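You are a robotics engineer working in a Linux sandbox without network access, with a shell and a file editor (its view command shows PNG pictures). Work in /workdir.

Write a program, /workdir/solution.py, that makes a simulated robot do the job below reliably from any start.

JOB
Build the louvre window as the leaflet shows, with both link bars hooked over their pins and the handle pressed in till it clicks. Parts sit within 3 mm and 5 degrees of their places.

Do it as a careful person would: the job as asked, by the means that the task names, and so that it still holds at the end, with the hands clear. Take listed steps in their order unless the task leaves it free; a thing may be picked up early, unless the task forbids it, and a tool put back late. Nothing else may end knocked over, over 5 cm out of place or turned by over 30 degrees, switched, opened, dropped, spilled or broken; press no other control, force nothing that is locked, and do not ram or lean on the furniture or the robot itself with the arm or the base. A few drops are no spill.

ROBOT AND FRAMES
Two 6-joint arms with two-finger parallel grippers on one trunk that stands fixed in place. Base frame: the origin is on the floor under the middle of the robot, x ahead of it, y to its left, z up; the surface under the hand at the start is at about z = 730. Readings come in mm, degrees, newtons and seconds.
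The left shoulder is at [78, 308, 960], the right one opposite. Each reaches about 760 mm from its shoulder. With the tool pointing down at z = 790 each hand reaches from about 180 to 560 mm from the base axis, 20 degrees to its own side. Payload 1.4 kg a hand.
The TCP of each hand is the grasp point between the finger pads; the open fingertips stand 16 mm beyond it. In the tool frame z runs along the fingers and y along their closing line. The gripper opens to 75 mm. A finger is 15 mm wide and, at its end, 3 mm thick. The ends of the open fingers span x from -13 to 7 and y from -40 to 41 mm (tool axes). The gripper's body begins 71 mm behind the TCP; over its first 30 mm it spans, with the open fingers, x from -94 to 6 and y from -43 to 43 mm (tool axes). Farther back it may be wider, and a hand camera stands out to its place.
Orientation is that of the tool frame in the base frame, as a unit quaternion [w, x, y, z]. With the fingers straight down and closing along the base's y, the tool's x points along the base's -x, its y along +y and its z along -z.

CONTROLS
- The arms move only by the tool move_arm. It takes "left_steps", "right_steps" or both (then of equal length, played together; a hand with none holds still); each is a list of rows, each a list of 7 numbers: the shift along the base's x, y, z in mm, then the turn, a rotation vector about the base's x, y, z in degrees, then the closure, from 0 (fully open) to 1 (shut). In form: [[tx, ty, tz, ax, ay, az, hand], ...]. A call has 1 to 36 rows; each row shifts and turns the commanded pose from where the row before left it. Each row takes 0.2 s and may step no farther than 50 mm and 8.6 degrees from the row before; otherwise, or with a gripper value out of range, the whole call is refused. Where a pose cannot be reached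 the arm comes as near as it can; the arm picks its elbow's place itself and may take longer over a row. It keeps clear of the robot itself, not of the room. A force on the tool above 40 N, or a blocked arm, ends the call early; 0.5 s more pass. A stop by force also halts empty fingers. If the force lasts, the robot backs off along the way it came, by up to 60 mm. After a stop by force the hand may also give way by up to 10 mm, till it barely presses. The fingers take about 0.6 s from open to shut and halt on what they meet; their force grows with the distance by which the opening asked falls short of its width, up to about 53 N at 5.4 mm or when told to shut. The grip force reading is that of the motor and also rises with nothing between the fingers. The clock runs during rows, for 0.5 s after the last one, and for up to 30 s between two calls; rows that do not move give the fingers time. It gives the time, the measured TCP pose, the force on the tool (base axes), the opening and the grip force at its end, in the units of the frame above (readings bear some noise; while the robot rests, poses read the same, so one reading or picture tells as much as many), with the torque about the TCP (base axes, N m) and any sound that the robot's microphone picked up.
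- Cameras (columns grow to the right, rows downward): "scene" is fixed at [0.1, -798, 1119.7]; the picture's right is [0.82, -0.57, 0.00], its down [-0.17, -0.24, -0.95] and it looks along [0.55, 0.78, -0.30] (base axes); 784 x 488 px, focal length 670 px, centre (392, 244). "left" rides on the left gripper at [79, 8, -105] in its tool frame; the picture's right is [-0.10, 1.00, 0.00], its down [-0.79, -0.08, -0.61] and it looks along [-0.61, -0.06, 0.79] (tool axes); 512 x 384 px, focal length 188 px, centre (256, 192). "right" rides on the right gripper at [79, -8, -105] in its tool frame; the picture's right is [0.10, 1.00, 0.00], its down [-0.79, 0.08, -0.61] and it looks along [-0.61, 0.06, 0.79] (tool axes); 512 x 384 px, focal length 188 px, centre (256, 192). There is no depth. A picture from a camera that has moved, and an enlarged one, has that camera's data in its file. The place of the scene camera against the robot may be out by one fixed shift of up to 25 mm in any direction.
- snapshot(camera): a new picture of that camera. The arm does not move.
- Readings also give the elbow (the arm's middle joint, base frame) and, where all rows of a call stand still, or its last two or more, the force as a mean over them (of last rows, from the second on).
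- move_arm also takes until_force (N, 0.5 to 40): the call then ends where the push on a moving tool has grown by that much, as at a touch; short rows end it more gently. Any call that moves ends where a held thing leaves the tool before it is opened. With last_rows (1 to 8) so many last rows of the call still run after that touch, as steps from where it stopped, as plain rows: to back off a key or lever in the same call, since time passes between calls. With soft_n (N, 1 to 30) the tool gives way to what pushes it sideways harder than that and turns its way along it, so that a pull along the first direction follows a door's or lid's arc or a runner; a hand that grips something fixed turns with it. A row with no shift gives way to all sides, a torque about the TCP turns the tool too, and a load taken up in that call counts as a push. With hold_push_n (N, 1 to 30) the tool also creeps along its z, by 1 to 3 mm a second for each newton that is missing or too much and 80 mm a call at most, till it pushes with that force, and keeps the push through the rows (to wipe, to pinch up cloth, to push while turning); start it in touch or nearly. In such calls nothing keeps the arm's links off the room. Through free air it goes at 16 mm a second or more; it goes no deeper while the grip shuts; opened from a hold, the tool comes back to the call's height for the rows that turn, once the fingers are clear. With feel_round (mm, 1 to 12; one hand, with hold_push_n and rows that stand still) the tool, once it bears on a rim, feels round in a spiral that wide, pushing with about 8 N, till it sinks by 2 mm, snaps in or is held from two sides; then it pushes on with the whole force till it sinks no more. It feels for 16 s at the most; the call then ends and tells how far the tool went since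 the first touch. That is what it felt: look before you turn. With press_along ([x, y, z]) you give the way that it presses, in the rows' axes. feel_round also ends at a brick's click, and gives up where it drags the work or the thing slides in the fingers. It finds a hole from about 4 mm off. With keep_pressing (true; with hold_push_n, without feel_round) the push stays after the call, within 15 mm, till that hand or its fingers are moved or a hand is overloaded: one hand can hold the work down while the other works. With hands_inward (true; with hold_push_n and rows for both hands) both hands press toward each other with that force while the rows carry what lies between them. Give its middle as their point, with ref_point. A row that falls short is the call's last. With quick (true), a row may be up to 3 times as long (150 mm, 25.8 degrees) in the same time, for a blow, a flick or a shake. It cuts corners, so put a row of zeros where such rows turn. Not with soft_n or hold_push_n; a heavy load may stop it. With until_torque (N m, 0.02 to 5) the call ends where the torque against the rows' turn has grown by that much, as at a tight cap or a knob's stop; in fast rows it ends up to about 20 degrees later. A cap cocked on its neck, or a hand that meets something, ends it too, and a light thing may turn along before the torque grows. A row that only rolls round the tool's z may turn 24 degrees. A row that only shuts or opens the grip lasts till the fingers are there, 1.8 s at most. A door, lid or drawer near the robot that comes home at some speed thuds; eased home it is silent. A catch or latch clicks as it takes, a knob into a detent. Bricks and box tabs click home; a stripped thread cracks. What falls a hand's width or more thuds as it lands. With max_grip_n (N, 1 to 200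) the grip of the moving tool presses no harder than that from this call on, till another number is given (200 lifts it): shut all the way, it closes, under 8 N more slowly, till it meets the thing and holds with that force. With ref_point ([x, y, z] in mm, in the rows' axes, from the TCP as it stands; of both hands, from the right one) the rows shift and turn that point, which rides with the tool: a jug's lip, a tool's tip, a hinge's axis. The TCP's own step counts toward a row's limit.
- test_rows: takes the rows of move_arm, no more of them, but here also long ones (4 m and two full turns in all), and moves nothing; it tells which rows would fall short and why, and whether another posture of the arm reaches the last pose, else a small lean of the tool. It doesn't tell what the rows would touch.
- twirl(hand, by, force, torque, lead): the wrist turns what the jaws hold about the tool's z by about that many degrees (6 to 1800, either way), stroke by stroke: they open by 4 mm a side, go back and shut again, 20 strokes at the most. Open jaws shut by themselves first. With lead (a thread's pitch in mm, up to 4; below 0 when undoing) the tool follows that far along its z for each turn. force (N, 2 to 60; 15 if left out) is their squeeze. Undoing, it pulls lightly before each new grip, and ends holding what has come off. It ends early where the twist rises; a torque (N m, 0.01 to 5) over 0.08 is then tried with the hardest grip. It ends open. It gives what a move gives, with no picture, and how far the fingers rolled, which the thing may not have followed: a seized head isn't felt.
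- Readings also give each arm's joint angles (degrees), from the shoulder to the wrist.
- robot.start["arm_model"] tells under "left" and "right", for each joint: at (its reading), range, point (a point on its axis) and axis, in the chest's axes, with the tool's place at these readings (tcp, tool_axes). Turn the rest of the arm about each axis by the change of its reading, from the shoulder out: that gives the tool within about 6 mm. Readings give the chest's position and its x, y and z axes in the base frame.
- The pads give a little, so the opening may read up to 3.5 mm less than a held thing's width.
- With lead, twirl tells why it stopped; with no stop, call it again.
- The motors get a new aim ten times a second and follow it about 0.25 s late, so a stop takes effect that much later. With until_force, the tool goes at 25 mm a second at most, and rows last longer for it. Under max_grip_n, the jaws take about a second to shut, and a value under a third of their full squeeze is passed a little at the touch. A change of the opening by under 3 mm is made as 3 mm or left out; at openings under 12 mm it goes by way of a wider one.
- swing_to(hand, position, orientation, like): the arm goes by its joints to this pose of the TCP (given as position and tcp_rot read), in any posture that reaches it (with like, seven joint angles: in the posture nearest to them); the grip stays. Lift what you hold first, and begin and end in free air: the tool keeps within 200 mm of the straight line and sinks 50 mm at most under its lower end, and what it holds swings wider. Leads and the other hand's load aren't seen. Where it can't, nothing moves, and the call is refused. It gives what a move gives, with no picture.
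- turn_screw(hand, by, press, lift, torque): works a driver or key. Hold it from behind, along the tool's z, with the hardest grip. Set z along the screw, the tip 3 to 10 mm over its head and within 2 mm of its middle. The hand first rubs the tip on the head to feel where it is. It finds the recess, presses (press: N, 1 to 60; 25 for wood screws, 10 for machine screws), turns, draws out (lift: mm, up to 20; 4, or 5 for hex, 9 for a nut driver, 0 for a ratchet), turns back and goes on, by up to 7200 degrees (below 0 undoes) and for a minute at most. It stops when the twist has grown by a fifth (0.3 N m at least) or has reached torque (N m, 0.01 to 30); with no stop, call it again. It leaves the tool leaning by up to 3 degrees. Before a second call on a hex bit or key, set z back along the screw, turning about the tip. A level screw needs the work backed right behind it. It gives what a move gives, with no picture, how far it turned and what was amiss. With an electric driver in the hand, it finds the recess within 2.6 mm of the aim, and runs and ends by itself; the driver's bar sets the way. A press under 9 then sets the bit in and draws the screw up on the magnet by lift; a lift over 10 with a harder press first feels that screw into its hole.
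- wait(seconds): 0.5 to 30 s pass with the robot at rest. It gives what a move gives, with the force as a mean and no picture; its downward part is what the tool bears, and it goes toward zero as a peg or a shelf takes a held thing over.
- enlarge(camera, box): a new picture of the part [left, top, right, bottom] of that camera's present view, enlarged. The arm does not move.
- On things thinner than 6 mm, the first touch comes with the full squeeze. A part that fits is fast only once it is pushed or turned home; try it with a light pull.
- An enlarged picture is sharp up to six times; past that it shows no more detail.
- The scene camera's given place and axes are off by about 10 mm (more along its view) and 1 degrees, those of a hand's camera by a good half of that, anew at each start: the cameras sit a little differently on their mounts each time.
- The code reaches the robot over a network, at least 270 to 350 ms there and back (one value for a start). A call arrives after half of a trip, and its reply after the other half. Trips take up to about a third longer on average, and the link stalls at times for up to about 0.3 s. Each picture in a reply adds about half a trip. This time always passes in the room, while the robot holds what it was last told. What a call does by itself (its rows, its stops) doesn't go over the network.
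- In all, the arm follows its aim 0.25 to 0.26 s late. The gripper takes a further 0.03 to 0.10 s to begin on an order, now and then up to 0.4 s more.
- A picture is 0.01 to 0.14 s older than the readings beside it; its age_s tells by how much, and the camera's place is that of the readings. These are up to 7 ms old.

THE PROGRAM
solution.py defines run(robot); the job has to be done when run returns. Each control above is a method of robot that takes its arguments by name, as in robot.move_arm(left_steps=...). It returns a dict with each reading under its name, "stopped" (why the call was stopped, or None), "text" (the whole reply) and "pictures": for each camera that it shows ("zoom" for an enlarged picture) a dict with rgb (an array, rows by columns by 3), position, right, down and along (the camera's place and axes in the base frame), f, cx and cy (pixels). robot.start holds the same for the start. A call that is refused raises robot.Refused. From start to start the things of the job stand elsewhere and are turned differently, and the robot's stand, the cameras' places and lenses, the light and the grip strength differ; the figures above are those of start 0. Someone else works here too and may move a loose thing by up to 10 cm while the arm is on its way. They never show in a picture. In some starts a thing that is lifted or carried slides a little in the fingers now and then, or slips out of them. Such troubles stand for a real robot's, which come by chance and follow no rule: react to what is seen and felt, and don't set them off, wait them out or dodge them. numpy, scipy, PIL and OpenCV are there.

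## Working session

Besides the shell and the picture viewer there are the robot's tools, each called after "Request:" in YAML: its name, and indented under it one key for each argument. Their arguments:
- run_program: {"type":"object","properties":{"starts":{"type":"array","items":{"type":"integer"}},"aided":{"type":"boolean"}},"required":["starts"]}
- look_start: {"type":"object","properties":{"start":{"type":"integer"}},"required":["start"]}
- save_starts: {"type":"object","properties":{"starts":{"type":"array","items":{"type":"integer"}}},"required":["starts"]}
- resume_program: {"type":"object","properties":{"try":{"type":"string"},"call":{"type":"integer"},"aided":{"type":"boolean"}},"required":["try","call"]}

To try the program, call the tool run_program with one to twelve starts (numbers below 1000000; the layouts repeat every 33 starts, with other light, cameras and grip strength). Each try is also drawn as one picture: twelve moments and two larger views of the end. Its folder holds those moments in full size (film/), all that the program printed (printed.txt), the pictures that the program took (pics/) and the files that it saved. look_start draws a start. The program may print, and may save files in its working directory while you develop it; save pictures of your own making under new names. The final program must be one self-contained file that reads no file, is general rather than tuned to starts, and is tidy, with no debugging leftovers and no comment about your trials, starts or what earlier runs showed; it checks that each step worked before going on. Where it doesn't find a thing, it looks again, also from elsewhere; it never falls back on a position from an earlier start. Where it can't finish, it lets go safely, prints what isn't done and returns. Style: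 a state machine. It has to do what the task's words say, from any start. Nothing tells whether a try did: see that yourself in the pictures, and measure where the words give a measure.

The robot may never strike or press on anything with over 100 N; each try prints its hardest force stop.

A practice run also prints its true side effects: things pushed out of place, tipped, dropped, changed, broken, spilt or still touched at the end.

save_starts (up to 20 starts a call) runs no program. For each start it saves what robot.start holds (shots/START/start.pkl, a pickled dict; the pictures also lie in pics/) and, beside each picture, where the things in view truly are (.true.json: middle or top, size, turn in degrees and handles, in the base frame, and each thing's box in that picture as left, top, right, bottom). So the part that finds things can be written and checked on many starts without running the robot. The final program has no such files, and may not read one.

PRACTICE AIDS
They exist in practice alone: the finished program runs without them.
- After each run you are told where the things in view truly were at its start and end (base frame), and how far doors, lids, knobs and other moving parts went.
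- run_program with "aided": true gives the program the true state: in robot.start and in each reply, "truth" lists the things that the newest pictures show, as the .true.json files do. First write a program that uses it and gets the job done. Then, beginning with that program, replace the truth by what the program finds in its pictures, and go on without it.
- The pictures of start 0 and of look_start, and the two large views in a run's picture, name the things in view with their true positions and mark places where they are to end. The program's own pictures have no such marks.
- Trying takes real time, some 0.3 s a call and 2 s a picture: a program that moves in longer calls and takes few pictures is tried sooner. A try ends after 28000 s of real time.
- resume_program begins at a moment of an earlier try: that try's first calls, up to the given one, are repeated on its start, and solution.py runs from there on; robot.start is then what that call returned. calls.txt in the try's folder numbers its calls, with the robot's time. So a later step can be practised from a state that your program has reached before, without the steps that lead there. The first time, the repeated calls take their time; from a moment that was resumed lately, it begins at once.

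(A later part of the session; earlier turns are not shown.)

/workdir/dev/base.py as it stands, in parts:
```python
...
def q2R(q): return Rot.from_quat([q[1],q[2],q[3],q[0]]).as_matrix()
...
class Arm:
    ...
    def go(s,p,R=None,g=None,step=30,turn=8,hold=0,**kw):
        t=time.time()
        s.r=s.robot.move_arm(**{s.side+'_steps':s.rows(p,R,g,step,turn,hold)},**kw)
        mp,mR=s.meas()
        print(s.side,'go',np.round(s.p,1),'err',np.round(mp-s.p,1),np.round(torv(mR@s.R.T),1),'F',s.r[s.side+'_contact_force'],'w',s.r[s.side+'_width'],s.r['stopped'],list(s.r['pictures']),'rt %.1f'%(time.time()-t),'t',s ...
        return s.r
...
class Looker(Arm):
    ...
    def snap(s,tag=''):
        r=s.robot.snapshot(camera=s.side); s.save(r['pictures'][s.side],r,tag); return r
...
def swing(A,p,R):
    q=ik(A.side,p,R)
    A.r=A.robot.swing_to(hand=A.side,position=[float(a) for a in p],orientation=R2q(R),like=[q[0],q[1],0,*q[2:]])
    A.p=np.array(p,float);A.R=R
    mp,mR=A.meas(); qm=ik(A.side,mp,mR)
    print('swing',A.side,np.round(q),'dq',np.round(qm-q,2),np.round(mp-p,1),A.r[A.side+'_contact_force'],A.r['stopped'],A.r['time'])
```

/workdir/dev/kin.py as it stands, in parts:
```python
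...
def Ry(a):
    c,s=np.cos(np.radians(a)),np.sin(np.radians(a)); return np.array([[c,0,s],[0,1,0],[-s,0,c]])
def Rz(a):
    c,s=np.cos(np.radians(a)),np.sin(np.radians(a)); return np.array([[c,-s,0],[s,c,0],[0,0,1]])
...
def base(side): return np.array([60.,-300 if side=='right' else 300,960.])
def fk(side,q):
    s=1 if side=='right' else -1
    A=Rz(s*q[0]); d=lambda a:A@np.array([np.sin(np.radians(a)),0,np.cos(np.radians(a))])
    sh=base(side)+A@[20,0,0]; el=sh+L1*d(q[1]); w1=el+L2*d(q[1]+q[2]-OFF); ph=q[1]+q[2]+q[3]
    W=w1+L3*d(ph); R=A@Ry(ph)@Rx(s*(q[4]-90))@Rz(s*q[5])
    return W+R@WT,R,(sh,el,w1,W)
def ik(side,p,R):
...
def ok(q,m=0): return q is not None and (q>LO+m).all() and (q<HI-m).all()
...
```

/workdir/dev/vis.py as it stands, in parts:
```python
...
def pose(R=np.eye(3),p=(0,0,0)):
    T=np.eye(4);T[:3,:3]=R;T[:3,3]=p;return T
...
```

View /workdir/tmp/s2.png

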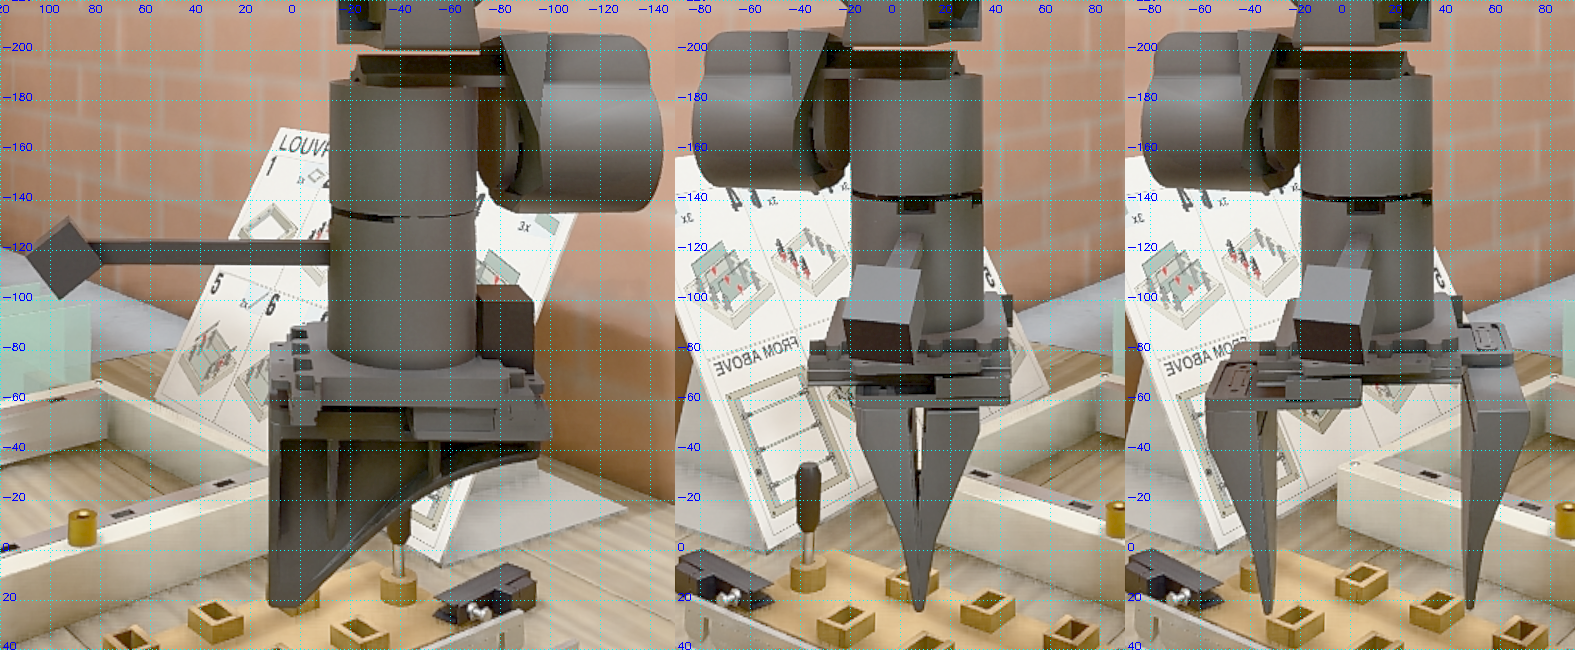

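View /workdir/tmp/s1.png

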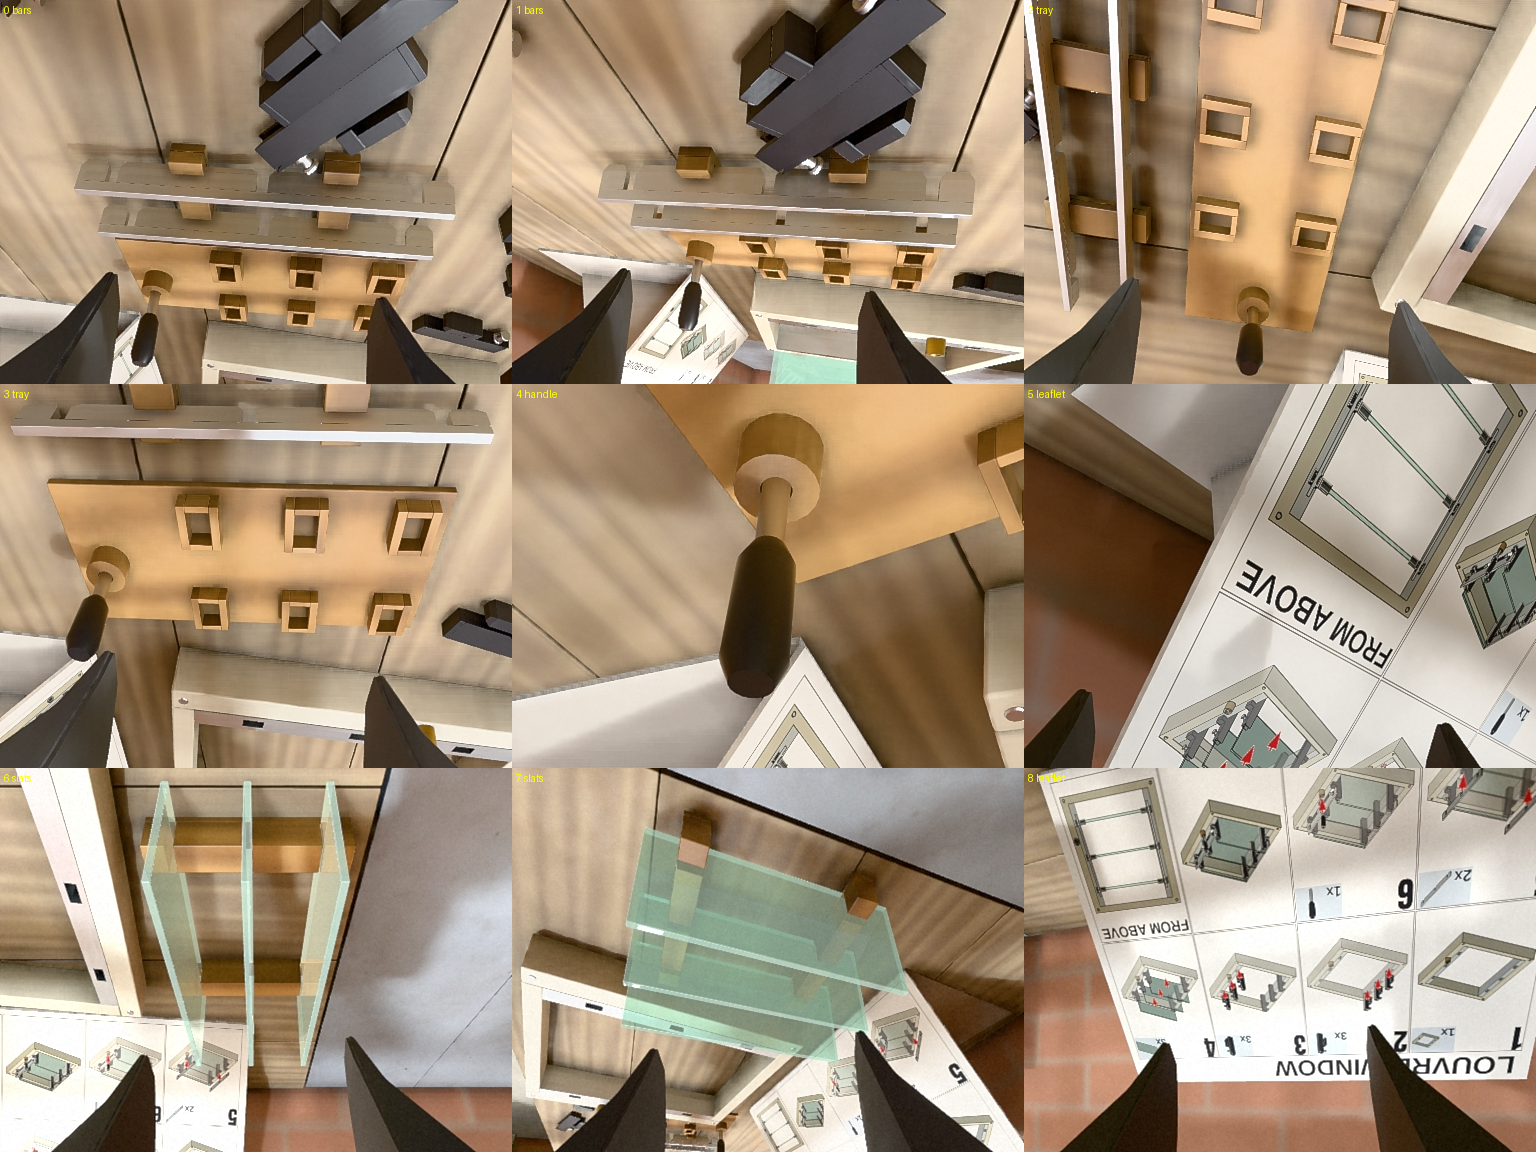

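```bash
cd /workdir
cat > tmp/reach.py <<'E'
import sys,json; sys.path.insert(0,'dev')
from vis import *; from kin import *
DOWN=np.diag([-1.,1,-1])
def fine(side,T,up=35):
    for dz in (0,up):
        q=ik(side,T[:3,3]+[0,0,dz],T[:3,:3])
        if not ok(q,4) or q[2]<24: return False
    return True
def best(side,To,pts,leans=(0,10,20,30,40,50,60),up=35):
    for l in leans:
        for s in (1,-1):
            for f in (0,180):
                for p in pts:
                    if fine(side,To@pose(Rz(f)@Ry(-s*l)@DOWN,p),up): return s*l
    return 99
for s in range(33):
    th=json.load(open(f'shots/{s}/pics/000_scene.true.json'))['things']; f=[t for t in th if t['name']=='louvre frame'][0]
    F=pose(Rz(f['yaw']),[*f['centre'][:2],730]); out=[]
    for side in ('left','right'):
        c=[best(side,F@pose(Rz(0 if j>0 else 180),[j*107,y,4]),[(-7,0,78)]) for j in(-1,1) for y in(-88,0,88)]
        sl=[best(side,F@pose(p=[0,y,7.5]),[(x,0,88) for x in(0,-40,40)],up=90) for y in(-88,0,88)]
        b=[best(side,F@pose(Rz(90),[j*115,0,80]),[(x,0,8) for x in (0,-44,44)]) for j in(-1,1)]
        out.append(' '.join('%3d'%a for a in c)+' |'+' '.join('%3d'%a for a in sl)+' |'+' '.join('%3d'%a for a in b))
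    print('%2d %3d %4d %4d'%(s,*f['centre'][:2],f['yaw']),' L',out[0],'   R',out[1])
E
python3 tmp/reach.py
```

```text
 0 416   44  -86  L   0   0   0   0  10  30 |  0   0 -10 |  0  10    R  10  30  50   0   0   0 |  0  10 -20 | 30   0
 1 453   34  -83  L   0   0   0  10  20  50 |  0   0 -20 |  0  20    R  10  40  99   0   0 -20 |  0 -10 -40 | 30   0
 2 434   39  -97  L   0   0   0   0  10  40 |  0   0 -20 |  0  10    R  20  30  50   0   0  10 |  0  10  30 |-20   0
 3 418  104  -83  L   0   0   0   0   0  20 |  0   0   0 |  0   0    R  30  40  99   0   0 -20 | 10  20  50 | 50   0
 4 350  145  -92  L   0   0   0   0   0   0 |  0   0   0 |  0   0    R  30  40  60   0   0  10 | 10  20  30 | 99   0
 5 464   49  -85  L   0   0   0  10  20  50 |  0   0 -20 |  0  20    R  20  40  99   0   0 -30 |  0  20 -50 | 40   0
 6 422   39  -87  L   0   0   0   0  10  40 |  0   0 -10 |  0  10    R  10  30  50   0   0   0 |  0  10 -20 | 30   0
 7 393   46  -98  L   0   0   0   0   0  30 |  0   0   0 |  0   0    R  20  30  40   0   0   0 |  0  10  20 |-20   0
 8 398  -60  -88  L   0   0  10  20  30  50 |  0  10  30 |  0 -20    R   0   0  30   0   0   0 |  0   0   0 |  0   0
 9 372   47  -86  L   0   0   0   0   0  20 |  0   0   0 |  0   0    R  10  20  40   0   0   0 |  0   0  20 | 20   0
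10 360   -4   -8  L   0   0   0  30  10   0 | 10   0   0 |  0   0    R   0   0   0   0  10  30 |  0   0   0 |  0   0
11 430   86  -82  L   0   0   0   0  10  30 |  0   0   0 |  0   0    R  20  40  99   0   0 -20 |  0  20 -40 | 40   0
12 415   84  -91  L   0   0   0   0   0  30 |  0   0   0 |  0   0    R  30  40  60   0   0  20 |  0  20  40 |-30   0
13 315  -50  -90  L   0   0   0  10  20  30 |  0   0  10 |  0   0    R   0   0  10   0   0   0 |  0   0   0 |  0   0
14 433   38  -91  L   0   0   0   0  20  40 |  0   0 -10 |  0  10    R  20  30  60   0   0   0 |  0  10  40 | 30   0
15 379   97  -89  L   0   0   0   0   0  10 |  0   0   0 |  0   0    R  20  40  50   0   0  10 |  0  10  30 |-30   0
16 447  109  179  L  10  20  30   0   0   0 |  0   0  10 |  0   0    R  99  50  30 -30  10   0 | 60  30  10 | 60   0
17 341  -70  -92  L   0   0   0  10  20  40 |  0   0  20 |  0 -10    R   0   0  10   0   0   0 |  0   0   0 |  0   0
18 419  -27  -91  L   0   0   0  10  30  50 |  0  10 -20 |  0  30    R   0  20  40   0   0   0 |  0   0 -10 | 10   0
19 343   47  -90  L   0   0   0   0   0  10 |  0   0   0 |  0   0    R  10  20  30   0   0   0 |  0   0  10 |  0   0
20 425  123  -88  L   0   0   0   0   0  20 |  0   0   0 |  0   0    R  30  50  99   0  10  30 | 10  30  50 | 60   0
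21 445   92  -89  L   0   0   0   0  10  40 |  0   0 -10 |  0   0    R  30  50  99   0   0 -20 | 10  30  50 | 50   0
22 339   13  -87  L   0   0   0   0  10  20 |  0   0   0 |  0   0    R   0  10  30   0   0   0 |  0   0  10 |  0   0
23 407   51  -94  L   0   0   0   0  10  30 |  0   0   0 |  0   0    R  20  30  50   0   0  10 |  0  10  30 |-20   0
24 387   75  -90  L   0   0   0   0   0  20 |  0   0   0 |  0   0    R  20  30  50   0   0  10 |  0  10  30 |-20   0
25 453  150  -87  L   0   0   0   0   0 -10 |  0   0 -10 |  0   0    R  40  60  99   0  20  50 | 20  40  99 | 99  10
26 476   38  -92  L   0   0 -10   0  30  60 |  0   0 -40 |  0  20    R  30  40  99   0   0 -10 |  0  20  50 | 40   0
27 398  164   93  L   0   0   0   0   0   0 |  0   0   0 |  0   0    R  30  10   0  99  50  40 | 50  30  10 |  0  99
28 400  104  -92  L   0   0   0   0   0  20 |  0   0   0 |  0   0    R  30  40  60   0   0  20 | 10  20  40 |-50   0
29 431   45  -93  L   0   0   0   0  10  40 |  0   0 -10 |  0  10    R  20  30  60   0   0  10 |  0  10  40 | 40   0
30 394  140  -95  L   0   0   0   0   0   0 |  0   0   0 |  0   0    R  40  50  60   0   0  20 | 10  20  40 | 99   0
31 380    1  -95  L   0   0   0   0  10  30 |  0   0   0 |  0  10    R   0  20  30   0   0   0 |  0   0  10 | 10   0
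32 479  -64  -88  L   0  10 -20  30  50  99 | 10  30  60 |  0  50    R   0  20  60   0   0 -10 |  0   0 -40 | 10   0
```

```bash
cd /workdir
cat > solution.py <<'E'
import sys; sys.path.insert(0,'/workdir/dev')
from base import *
def run(robot):
    sys.stdout=open('out.txt','w'); log=[]
    A=Looker(robot,'right')
    def jrow(qs,tag,g=1.0,**kw):
        rows=[]
        for q in qs:
            p,R,_=fk('right',q); rows+=A.rows(p,R,g,step=49,turn=8.5)
        A.r=robot.move_arm(right_steps=rows,**kw); rec(qs[-1],tag)
    def rec(q,tag):
        log.append((tag,np.array(q),{k:v for k,v in A.r.items() if k!='truth'})); pickle.dump(log,open('dyn.pkl','wb'))
    fr=[t for t in robot.start['truth'] if t['name']=='louvre frame'][0]['centre']
    p=np.array([fr[0],fr[1]-20,880.]); R=Rz(60)@DOWN
    swing(A,p,R); q0=ik('right',p,R); rec(q0,'swing')
    for d in (2,2.2,2.4,2.6,2.3,2.0,1.7,1.4,1.1,.8,.5,.2,0,-.2,-.4): jrow([q0+d],'step')
    for k in range(3): A.r=robot.wait(seconds=2); rec(q0-.4,'wait')
    for d in (0,.3,.6,.9,1.2,1.5): jrow([q0+d]*3,'step3')
    A.g=1
    A.go([p[0],p[1],770],R); A.snap('free')
    for z in (755,745,735,725,715,705,695,705,725,745,765):
        A.go([p[0],p[1],z],R,step=5,hold=3); rec(ik('right',A.p,A.R),'press')
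        if z in (745,715,695): A.snap('press%d'%z)
    A.go([p[0],p[1],720],R,step=5,until_force=6); rec(ik('right',A.p,A.R),'until'); print(A.r['text'])
    A.r=robot.wait(seconds=1); rec(ik('right',A.p,A.R),'wait')
    A.go(A.p+[0,0,30],R,step=10,hold=2); rec(ik('right',A.p,A.R),'up30')
    for d in ([0,0,-60],):
        A.go(A.p+d,R,step=5,until_force=12); rec(ik('right',A.p,A.R),'until')
    A.r=robot.move_arm(right_steps=[[0,0,0,0,0,0,1]]*8,hold_push_n=20); rec(ik('right',A.p,A.R),'push20'); print(A.r['text'])
    A.r=robot.wait(seconds=1); rec(ik('right',A.p,A.R),'wait')
    A.go(A.p+[0,0,60],R,step=10,hold=2); rec(ik('right',A.p,A.R),'up60')
E
```

```text
(no output)
```

Request:
run_program:
  starts: [19]
  aided: true

```text
start 19: the program crashed; ended at 0 s after 1 calls; force stops 0; side effects: none; picture: runs/009_start19/film.png
truly, at the start (base frame, mm): louvre frame middle [343.0, 47.0, 761.0], turned -90.0 degrees; glass slat middle [412.0, 350.0, 786.0], turned 0.0 degrees; glass slat middle [412.0, 295.0, 786.0], turned 0.0 degrees; glass slat middle [412.0, 240.0, 786.0], turned 0.0 degrees; slat clip middle [383.0, -393.0, 738.0], turned 19.0 degrees; slat clip middle [672.0, -212.0, 738.0], turned 79.0 degrees; slat clip middle [360.0, -268.0, 748.0], turned -120.0 degrees; slat clip middle [266.0, -207.0, 739.0], turned -91.0 degrees; slat clip middle [344.0, -393.0, 738.0], turned -160.0 degrees; slat clip middle [238.0, -293.0, 738.0], turned -9.0 degrees; link bar middle [412.0, -297.0, 748.0], turned -90.0 degrees; link bar middle [412.0, -337.0, 748.0], turned -90.0 degrees; louvre handle middle [504.0, -207.0, 776.0], turned 90.0 degrees; blue mailer left inner wall middle [307.0, -495.0, 731.0], turned to 0.0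 degrees (shut 90.0, open 0.0); blue mailer left wall top middle [307.0, -526.0, 731.0], turned to 0.0 degrees (shut 90.0, open 0.0); louvre leaflet middle [674.0, 66.0, 863.0], turned -92.0 degrees
truly, at the end (base frame, mm): louvre frame middle [343.0, 47.0, 761.0], turned -90.0 degrees; glass slat middle [412.0, 350.0, 786.0], turned 0.0 degrees; glass slat middle [412.0, 295.0, 786.0], turned 0.0 degrees; glass slat middle [412.0, 240.0, 786.0], turned 0.0 degrees; slat clip middle [383.0, -393.0, 738.0], turned 19.0 degrees; slat clip middle [672.0, -212.0, 738.0], turned 79.0 degrees; slat clip middle [360.0, -268.0, 748.0], turned -120.0 degrees; slat clip middle [266.0, -207.0, 739.0], turned -91.0 degrees; slat clip middle [344.0, -393.0, 738.0], turned -160.0 degrees; slat clip middle [238.0, -293.0, 738.0], turned -9.0 degrees; link bar middle [412.0, -297.0, 748.0], turned -90.0 degrees; link bar middle [412.0, -337.0, 748.0], turned -90.0 degrees; louvre handle middle [504.0, -207.0, 776.0], turned 90.0 degrees; blue mailer left inner wall middle [307.0, -495.0, 731.0], turned to 0.0 degrees (shut 90.0, open 0.0); blue mailer left wall top middle [307.0, -526.0, 731.0], turned to 0.0 degrees (shut 90.0, open 0.0); louvre leaflet middle [674.0, 66.0, 863.0], turned -92.0 degrees
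truly, parts that move: blue mailer left inner wall turns from 90 (shut) to 0 (open) degrees: 0 at the start, 0 to 0 on the way, 0 at the end; blue mailer left wall top turns from 90 (shut) to 0 (open) degrees: 0 at the start, 0 to 0 on the way, 0 at the end
Traceback (most recent call last):
  File "solution.py", line 15, in run
    swing(A,p,R); q0=ik('right',p,R); rec(q0,'swing')
    ~~~~~^^^^^^^
  File "/workdir/dev/base.py", line 62, in swing
    A.r=A.robot.swing_to(hand=A.side,position=[float(a) for a in p],orientation=R2q(R),like=[q[0],q[1],0,*q[2:]])
        ~~~~~~~~~~~~~~~~^^^^^^^^^^^^^^^^^^^^^^^^^^^^^^^^^^^^^^^^^^^^^^^^^^^^^^^^^^^^^^^^^^^^^^^^^^^^^^^^^^^^^^^^^
Refused: it found no way there; nothing moved
```

```bash
cd /workdir; cat >> dev/kin.py <<'E'
def jacobian(side,q):
    s=1 if side=='right' else -1; p,R,(sh,el,w1,W)=fk(side,q); A=Rz(s*q[0])
    ax=np.array([[0,0,s*1.],A[:,1],A[:,1],A[:,1],s*(A@Ry(q[1]+q[2]+q[3]))[:,0],s*R[:,2]]); pt=np.array([base(side),sh,el,w1,W,W])
    return np.r_[np.cross(ax,p-pt).T*1e-3,ax.T]
E
cat > tmp/d1.py <<'E'
import sys,pickle; sys.path.insert(0,'dev')
from base import *
np.set_printoptions(suppress=True,linewidth=220,precision=2,floatmode='fixed')
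L=pickle.load(open(sys.argv[1],'rb')); q0=L[0][1]
for tag,qc,r in L:
    p=np.array(r['right_position']); q=ik('right',p,q2R(r['right_tcp_rot'])); F=r.get('right_mean force',r['right_contact_force']); tau=jacobian('right',q).T@np.r_[F,r['right_ft_torque']]
    if tag.startswith('step') or tag=='swing': print(tag,'%.1f'%(qc-q0)[0],'q-q0',q-q0,'tau',tau)
    else: print(tag,'zc %.0f'%fk('right',qc)[0][2],np.round(p,1).tolist(),'q-qc',q-qc,'tau',tau,'F',np.round(F).tolist(),r['stopped'] or '')
E
python3 tmp/d1.py runs/009_start19/dyn.pkl; grep -v "^right go\|^left_\|^chest\|^right_" runs/009_start19/out.txt | cut -c1-300
```

```text
Traceback (most recent call last):
  File "/workdir/tmp/d1.py", line 4, in <module>
    L=pickle.load(open(sys.argv[1],'rb')); q0=L[0][1]
                  ~~~~^^^^^^^^^^^^^^^^^^
FileNotFoundError: [Errno 2] No such file or directory: 'runs/009_start19/dyn.pkl'
```

```bash
cd /workdir; ls dev tmp runs; cat dev/kin.py; cat dev/base.py
```

```text
dev:
__pycache__
base.py
calib.py
kin.py
vis.py

runs:
002_start1
004_start9
005_start0
006_start9
007_start17
007_start19
007_start22
007_start9
008_start0
008_start7
009_start19

tmp:
c1.pkl
c1.py
c2.py
camfits.pkl
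camfits2.pkl
d1.py
f1.py
f2.py
f3.py
f4.py
f5.py
g1.py
k.py
reach.py
s1.png
s2.png
sel.pkl
sheet.py
showlog.py
tab.py
import numpy as np
from scipy.spatial.transform import Rotation as Rot
def Rx(a):
    c,s=np.cos(np.radians(a)),np.sin(np.radians(a)); return np.array([[1,0,0],[0,c,-s],[0,s,c]])
def Ry(a):
    c,s=np.cos(np.radians(a)),np.sin(np.radians(a)); return np.array([[c,0,s],[0,1,0],[-s,0,c]])
def Rz(a):
    c,s=np.cos(np.radians(a)),np.sin(np.radians(a)); return np.array([[c,-s,0],[s,c,0],[0,0,1]])
L1,L2,L3,OFF=264.0,252.24,73.9,13.76
WT=np.array([44.,0,166.3])
LO=np.array([-148,-88,2,-88,2,-118.]);HI=np.array([173,118,175,88,178,118.])
def base(side): return np.array([60.,-300 if side=='right' else 300,960.])
def fk(side,q):
    s=1 if side=='right' else -1
    A=Rz(s*q[0]); d=lambda a:A@np.array([np.sin(np.radians(a)),0,np.cos(np.radians(a))])
    sh=base(side)+A@[20,0,0]; el=sh+L1*d(q[1]); w1=el+L2*d(q[1]+q[2]-OFF); ph=q[1]+q[2]+q[3]
    W=w1+L3*d(ph); R=A@Ry(ph)@Rx(s*(q[4]-90))@Rz(s*q[5])
    return W+R@WT,R,(sh,el,w1,W)
def ik(side,p,R):
    s=1 if side=='right' else -1
    W=np.asarray(p)-R@WT-base(side); az=np.degrees(np.arctan2(W[1],W[0]))
    M=Rz(-az)@R
    psi=np.degrees(np.arcsin(np.clip(-M[1,2],-1,1))); ph=np.degrees(np.arctan2(M[0,2],M[2,2]))%360; rho=np.degrees(np.arctan2(M[1,0],M[1,1]))
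    r=np.hypot(W[0],W[1])-20-L3*np.sin(np.radians(ph)); z=W[2]-L3*np.cos(np.radians(ph))
    c=(r*r+z*z-L1*L1-L2*L2)/(2*L1*L2)
    if abs(c)>1: return None
    e=np.arccos(c); q2=np.degrees(np.arctan2(r,z)-np.arctan2(L2*np.sin(e),L1+L2*np.cos(e))); q4=np.degrees(e)+OFF
    q=np.array([s*az,q2,q4,ph-q2-q4,90+s*psi,s*rho])
    return q
def ok(q,m=0): return q is not None and (q>LO+m).all() and (q<HI-m).all()
def q6(r,side): 
    a=r[side+'_joint angles']; return np.array([a[0],a[1],a[3],a[4],a[5],a[6]])
def jacobian(side,q):
    s=1 if side=='right' else -1; p,R,(sh,el,w1,W)=fk(side,q); A=Rz(s*q[0])
    ax=np.array([[0,0,s*1.],A[:,1],A[:,1],A[:,1],s*(A@Ry(q[1]+q[2]+q[3]))[:,0],s*R[:,2]]); pt=np.array([base(side),sh,el,w1,W,W])
    return np.r_[np.cross(ax,p-pt).T*1e-3,ax.T]
import numpy as np, time, pickle, os
from scipy.spatial.transform import Rotation as Rot
def q2R(q): return Rot.from_quat([q[1],q[2],q[3],q[0]]).as_matrix()
def R2q(R):
    x,y,z,w=Rot.from_matrix(R).as_quat(); return [float(w),float(x),float(y),float(z)]
def rv(v): return Rot.from_rotvec(np.radians(v)).as_matrix()
def torv(R): return np.degrees(Rot.from_matrix(R).as_rotvec())
DOWN=np.diag([-1.,1,-1])
class Arm:
    def __init__(s,robot,side):
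        s.robot=robot;s.side=side;s.r=robot.start
        s.p,s.R=s.meas(); s.g=0.0
    def meas(s): return np.array(s.r[s.side+'_position']),q2R(s.r[s.side+'_tcp_rot'])
    def rows(s,p,R=None,g=None,step=30,turn=8,hold=0):
        R=s.R if R is None else R; g=s.g if g is None else g
        d=np.array(p)-s.p; w=torv(R@s.R.T)
        n=int(max(1,np.ceil(np.linalg.norm(d)/step),np.ceil(np.linalg.norm(w)/turn)))
        s.p=np.array(p,float);s.R=R;s.g=g
        return [[*map(float,d/n),*map(float,w/n),g]]*n+[[0,0,0,0,0,0,g]]*hold
    def go(s,p,R=None,g=None,step=30,turn=8,hold=0,**kw):
        t=time.time()
        s.r=s.robot.move_arm(**{s.side+'_steps':s.rows(p,R,g,step,turn,hold)},**kw)
        mp,mR=s.meas()
        print(s.side,'go',np.round(s.p,1),'err',np.round(mp-s.p,1),np.round(torv(mR@s.R.T),1),'F',s.r[s.side+'_contact_force'],'w',s.r[s.side+'_width'],s.r['stopped'],list(s.r['pictures']),'rt %.1f'%(time.time()-t),'t',s.r['time'])
        return s.r
from kin import *
def cam_in_tool(r,side):
    c=r['pictures'][side]; R=q2R(r[side+'_tcp_rot'])
    return R.T@(c['position']-np.array(r[side+'_position'])), R.T@np.array([c['right'],c['down'],c['along']]).T
def proj(c,P):
    P=np.atleast_2d(P)-c['position']; z=P@c['along']
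    return np.stack([c['cx']+c['f']*(P@c['right'])/z,c['cy']+c['f']*(P@c['down'])/z],-1)
class Looker(Arm):
    def __init__(s,robot,side):
        super().__init__(robot,side); s.cp,s.cR=cam_in_tool(robot.start,side); s.log=[]
    def jgo(s,p,R,g=None):
        q0=ik(s.side,s.p,s.R);q1=ik(s.side,p,R); assert ok(q1),q1
        n=int(np.ceil(max(np.abs(q1-q0).max()/5,np.linalg.norm(p-s.p)/35,np.linalg.norm(torv(R@s.R.T))/6,1)))
        rows=[]
        for k in range(1,n+1):
            pp,RR,_=fk(s.side,q0+(q1-q0)*k/n); pp=s.p+(p-s.p)/(n-k+1)
            rows+=s.rows(pp,RR,g,step=49,turn=8.5)
        for k in range(0,len(rows),36): s.r=s.robot.move_arm(**{s.side+'_steps':rows[k:k+36]})
        mp,mR=s.meas(); print('jgo',np.round(q1),np.round(mp-s.p,1),s.r['stopped'])
    def cam(s):
        p,R=s.meas(); C=R@s.cR
        return dict(position=p+R@s.cp,right=C[:,0],down=C[:,1],along=C[:,2],f=188.,cx=256.,cy=192.)
    def pose_for(s,T,R,D,v=-25):
        ray=R@s.cR@Rx(-v)@[0,0,1]
        return np.array(T)-D*ray-R@s.cp
    def zoom(s,T,w,tag=''):
        u,v=proj(s.cam(),T)[0]; h=w*0.75
        l=int(np.clip(u-w/2,0,512-w));t=int(np.clip(v-h/2,0,384-h))
        r=s.robot.enlarge(camera=s.side,box=[l,t,int(l+w),int(t+h)]); s.save(r['pictures']['zoom'],r,tag); return r
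    def snap(s,tag=''):
        r=s.robot.snapshot(camera=s.side); s.save(r['pictures'][s.side],r,tag); return r
    def save(s,pic,r,tag):
        s.log.append(dict(tag=tag,pic=pic,side=s.side,read={k:v for k,v in s.r.items() if k.startswith(s.side)},truth=r.get('truth')))
        pickle.dump(s.log,open('log_%s.pkl'%s.side,'wb'))
def swing(A,p,R):
    q=ik(A.side,p,R)
    A.r=A.robot.swing_to(hand=A.side,position=[float(a) for a in p],orientation=R2q(R),like=[q[0],q[1],0,*q[2:]])
    A.p=np.array(p,float);A.R=R
    mp,mR=A.meas(); qm=ik(A.side,mp,mR)
    print('swing',A.side,np.round(q),'dq',np.round(qm-q,2),np.round(mp-p,1),A.r[A.side+'_contact_force'],A.r['stopped'],A.r['time'])
```

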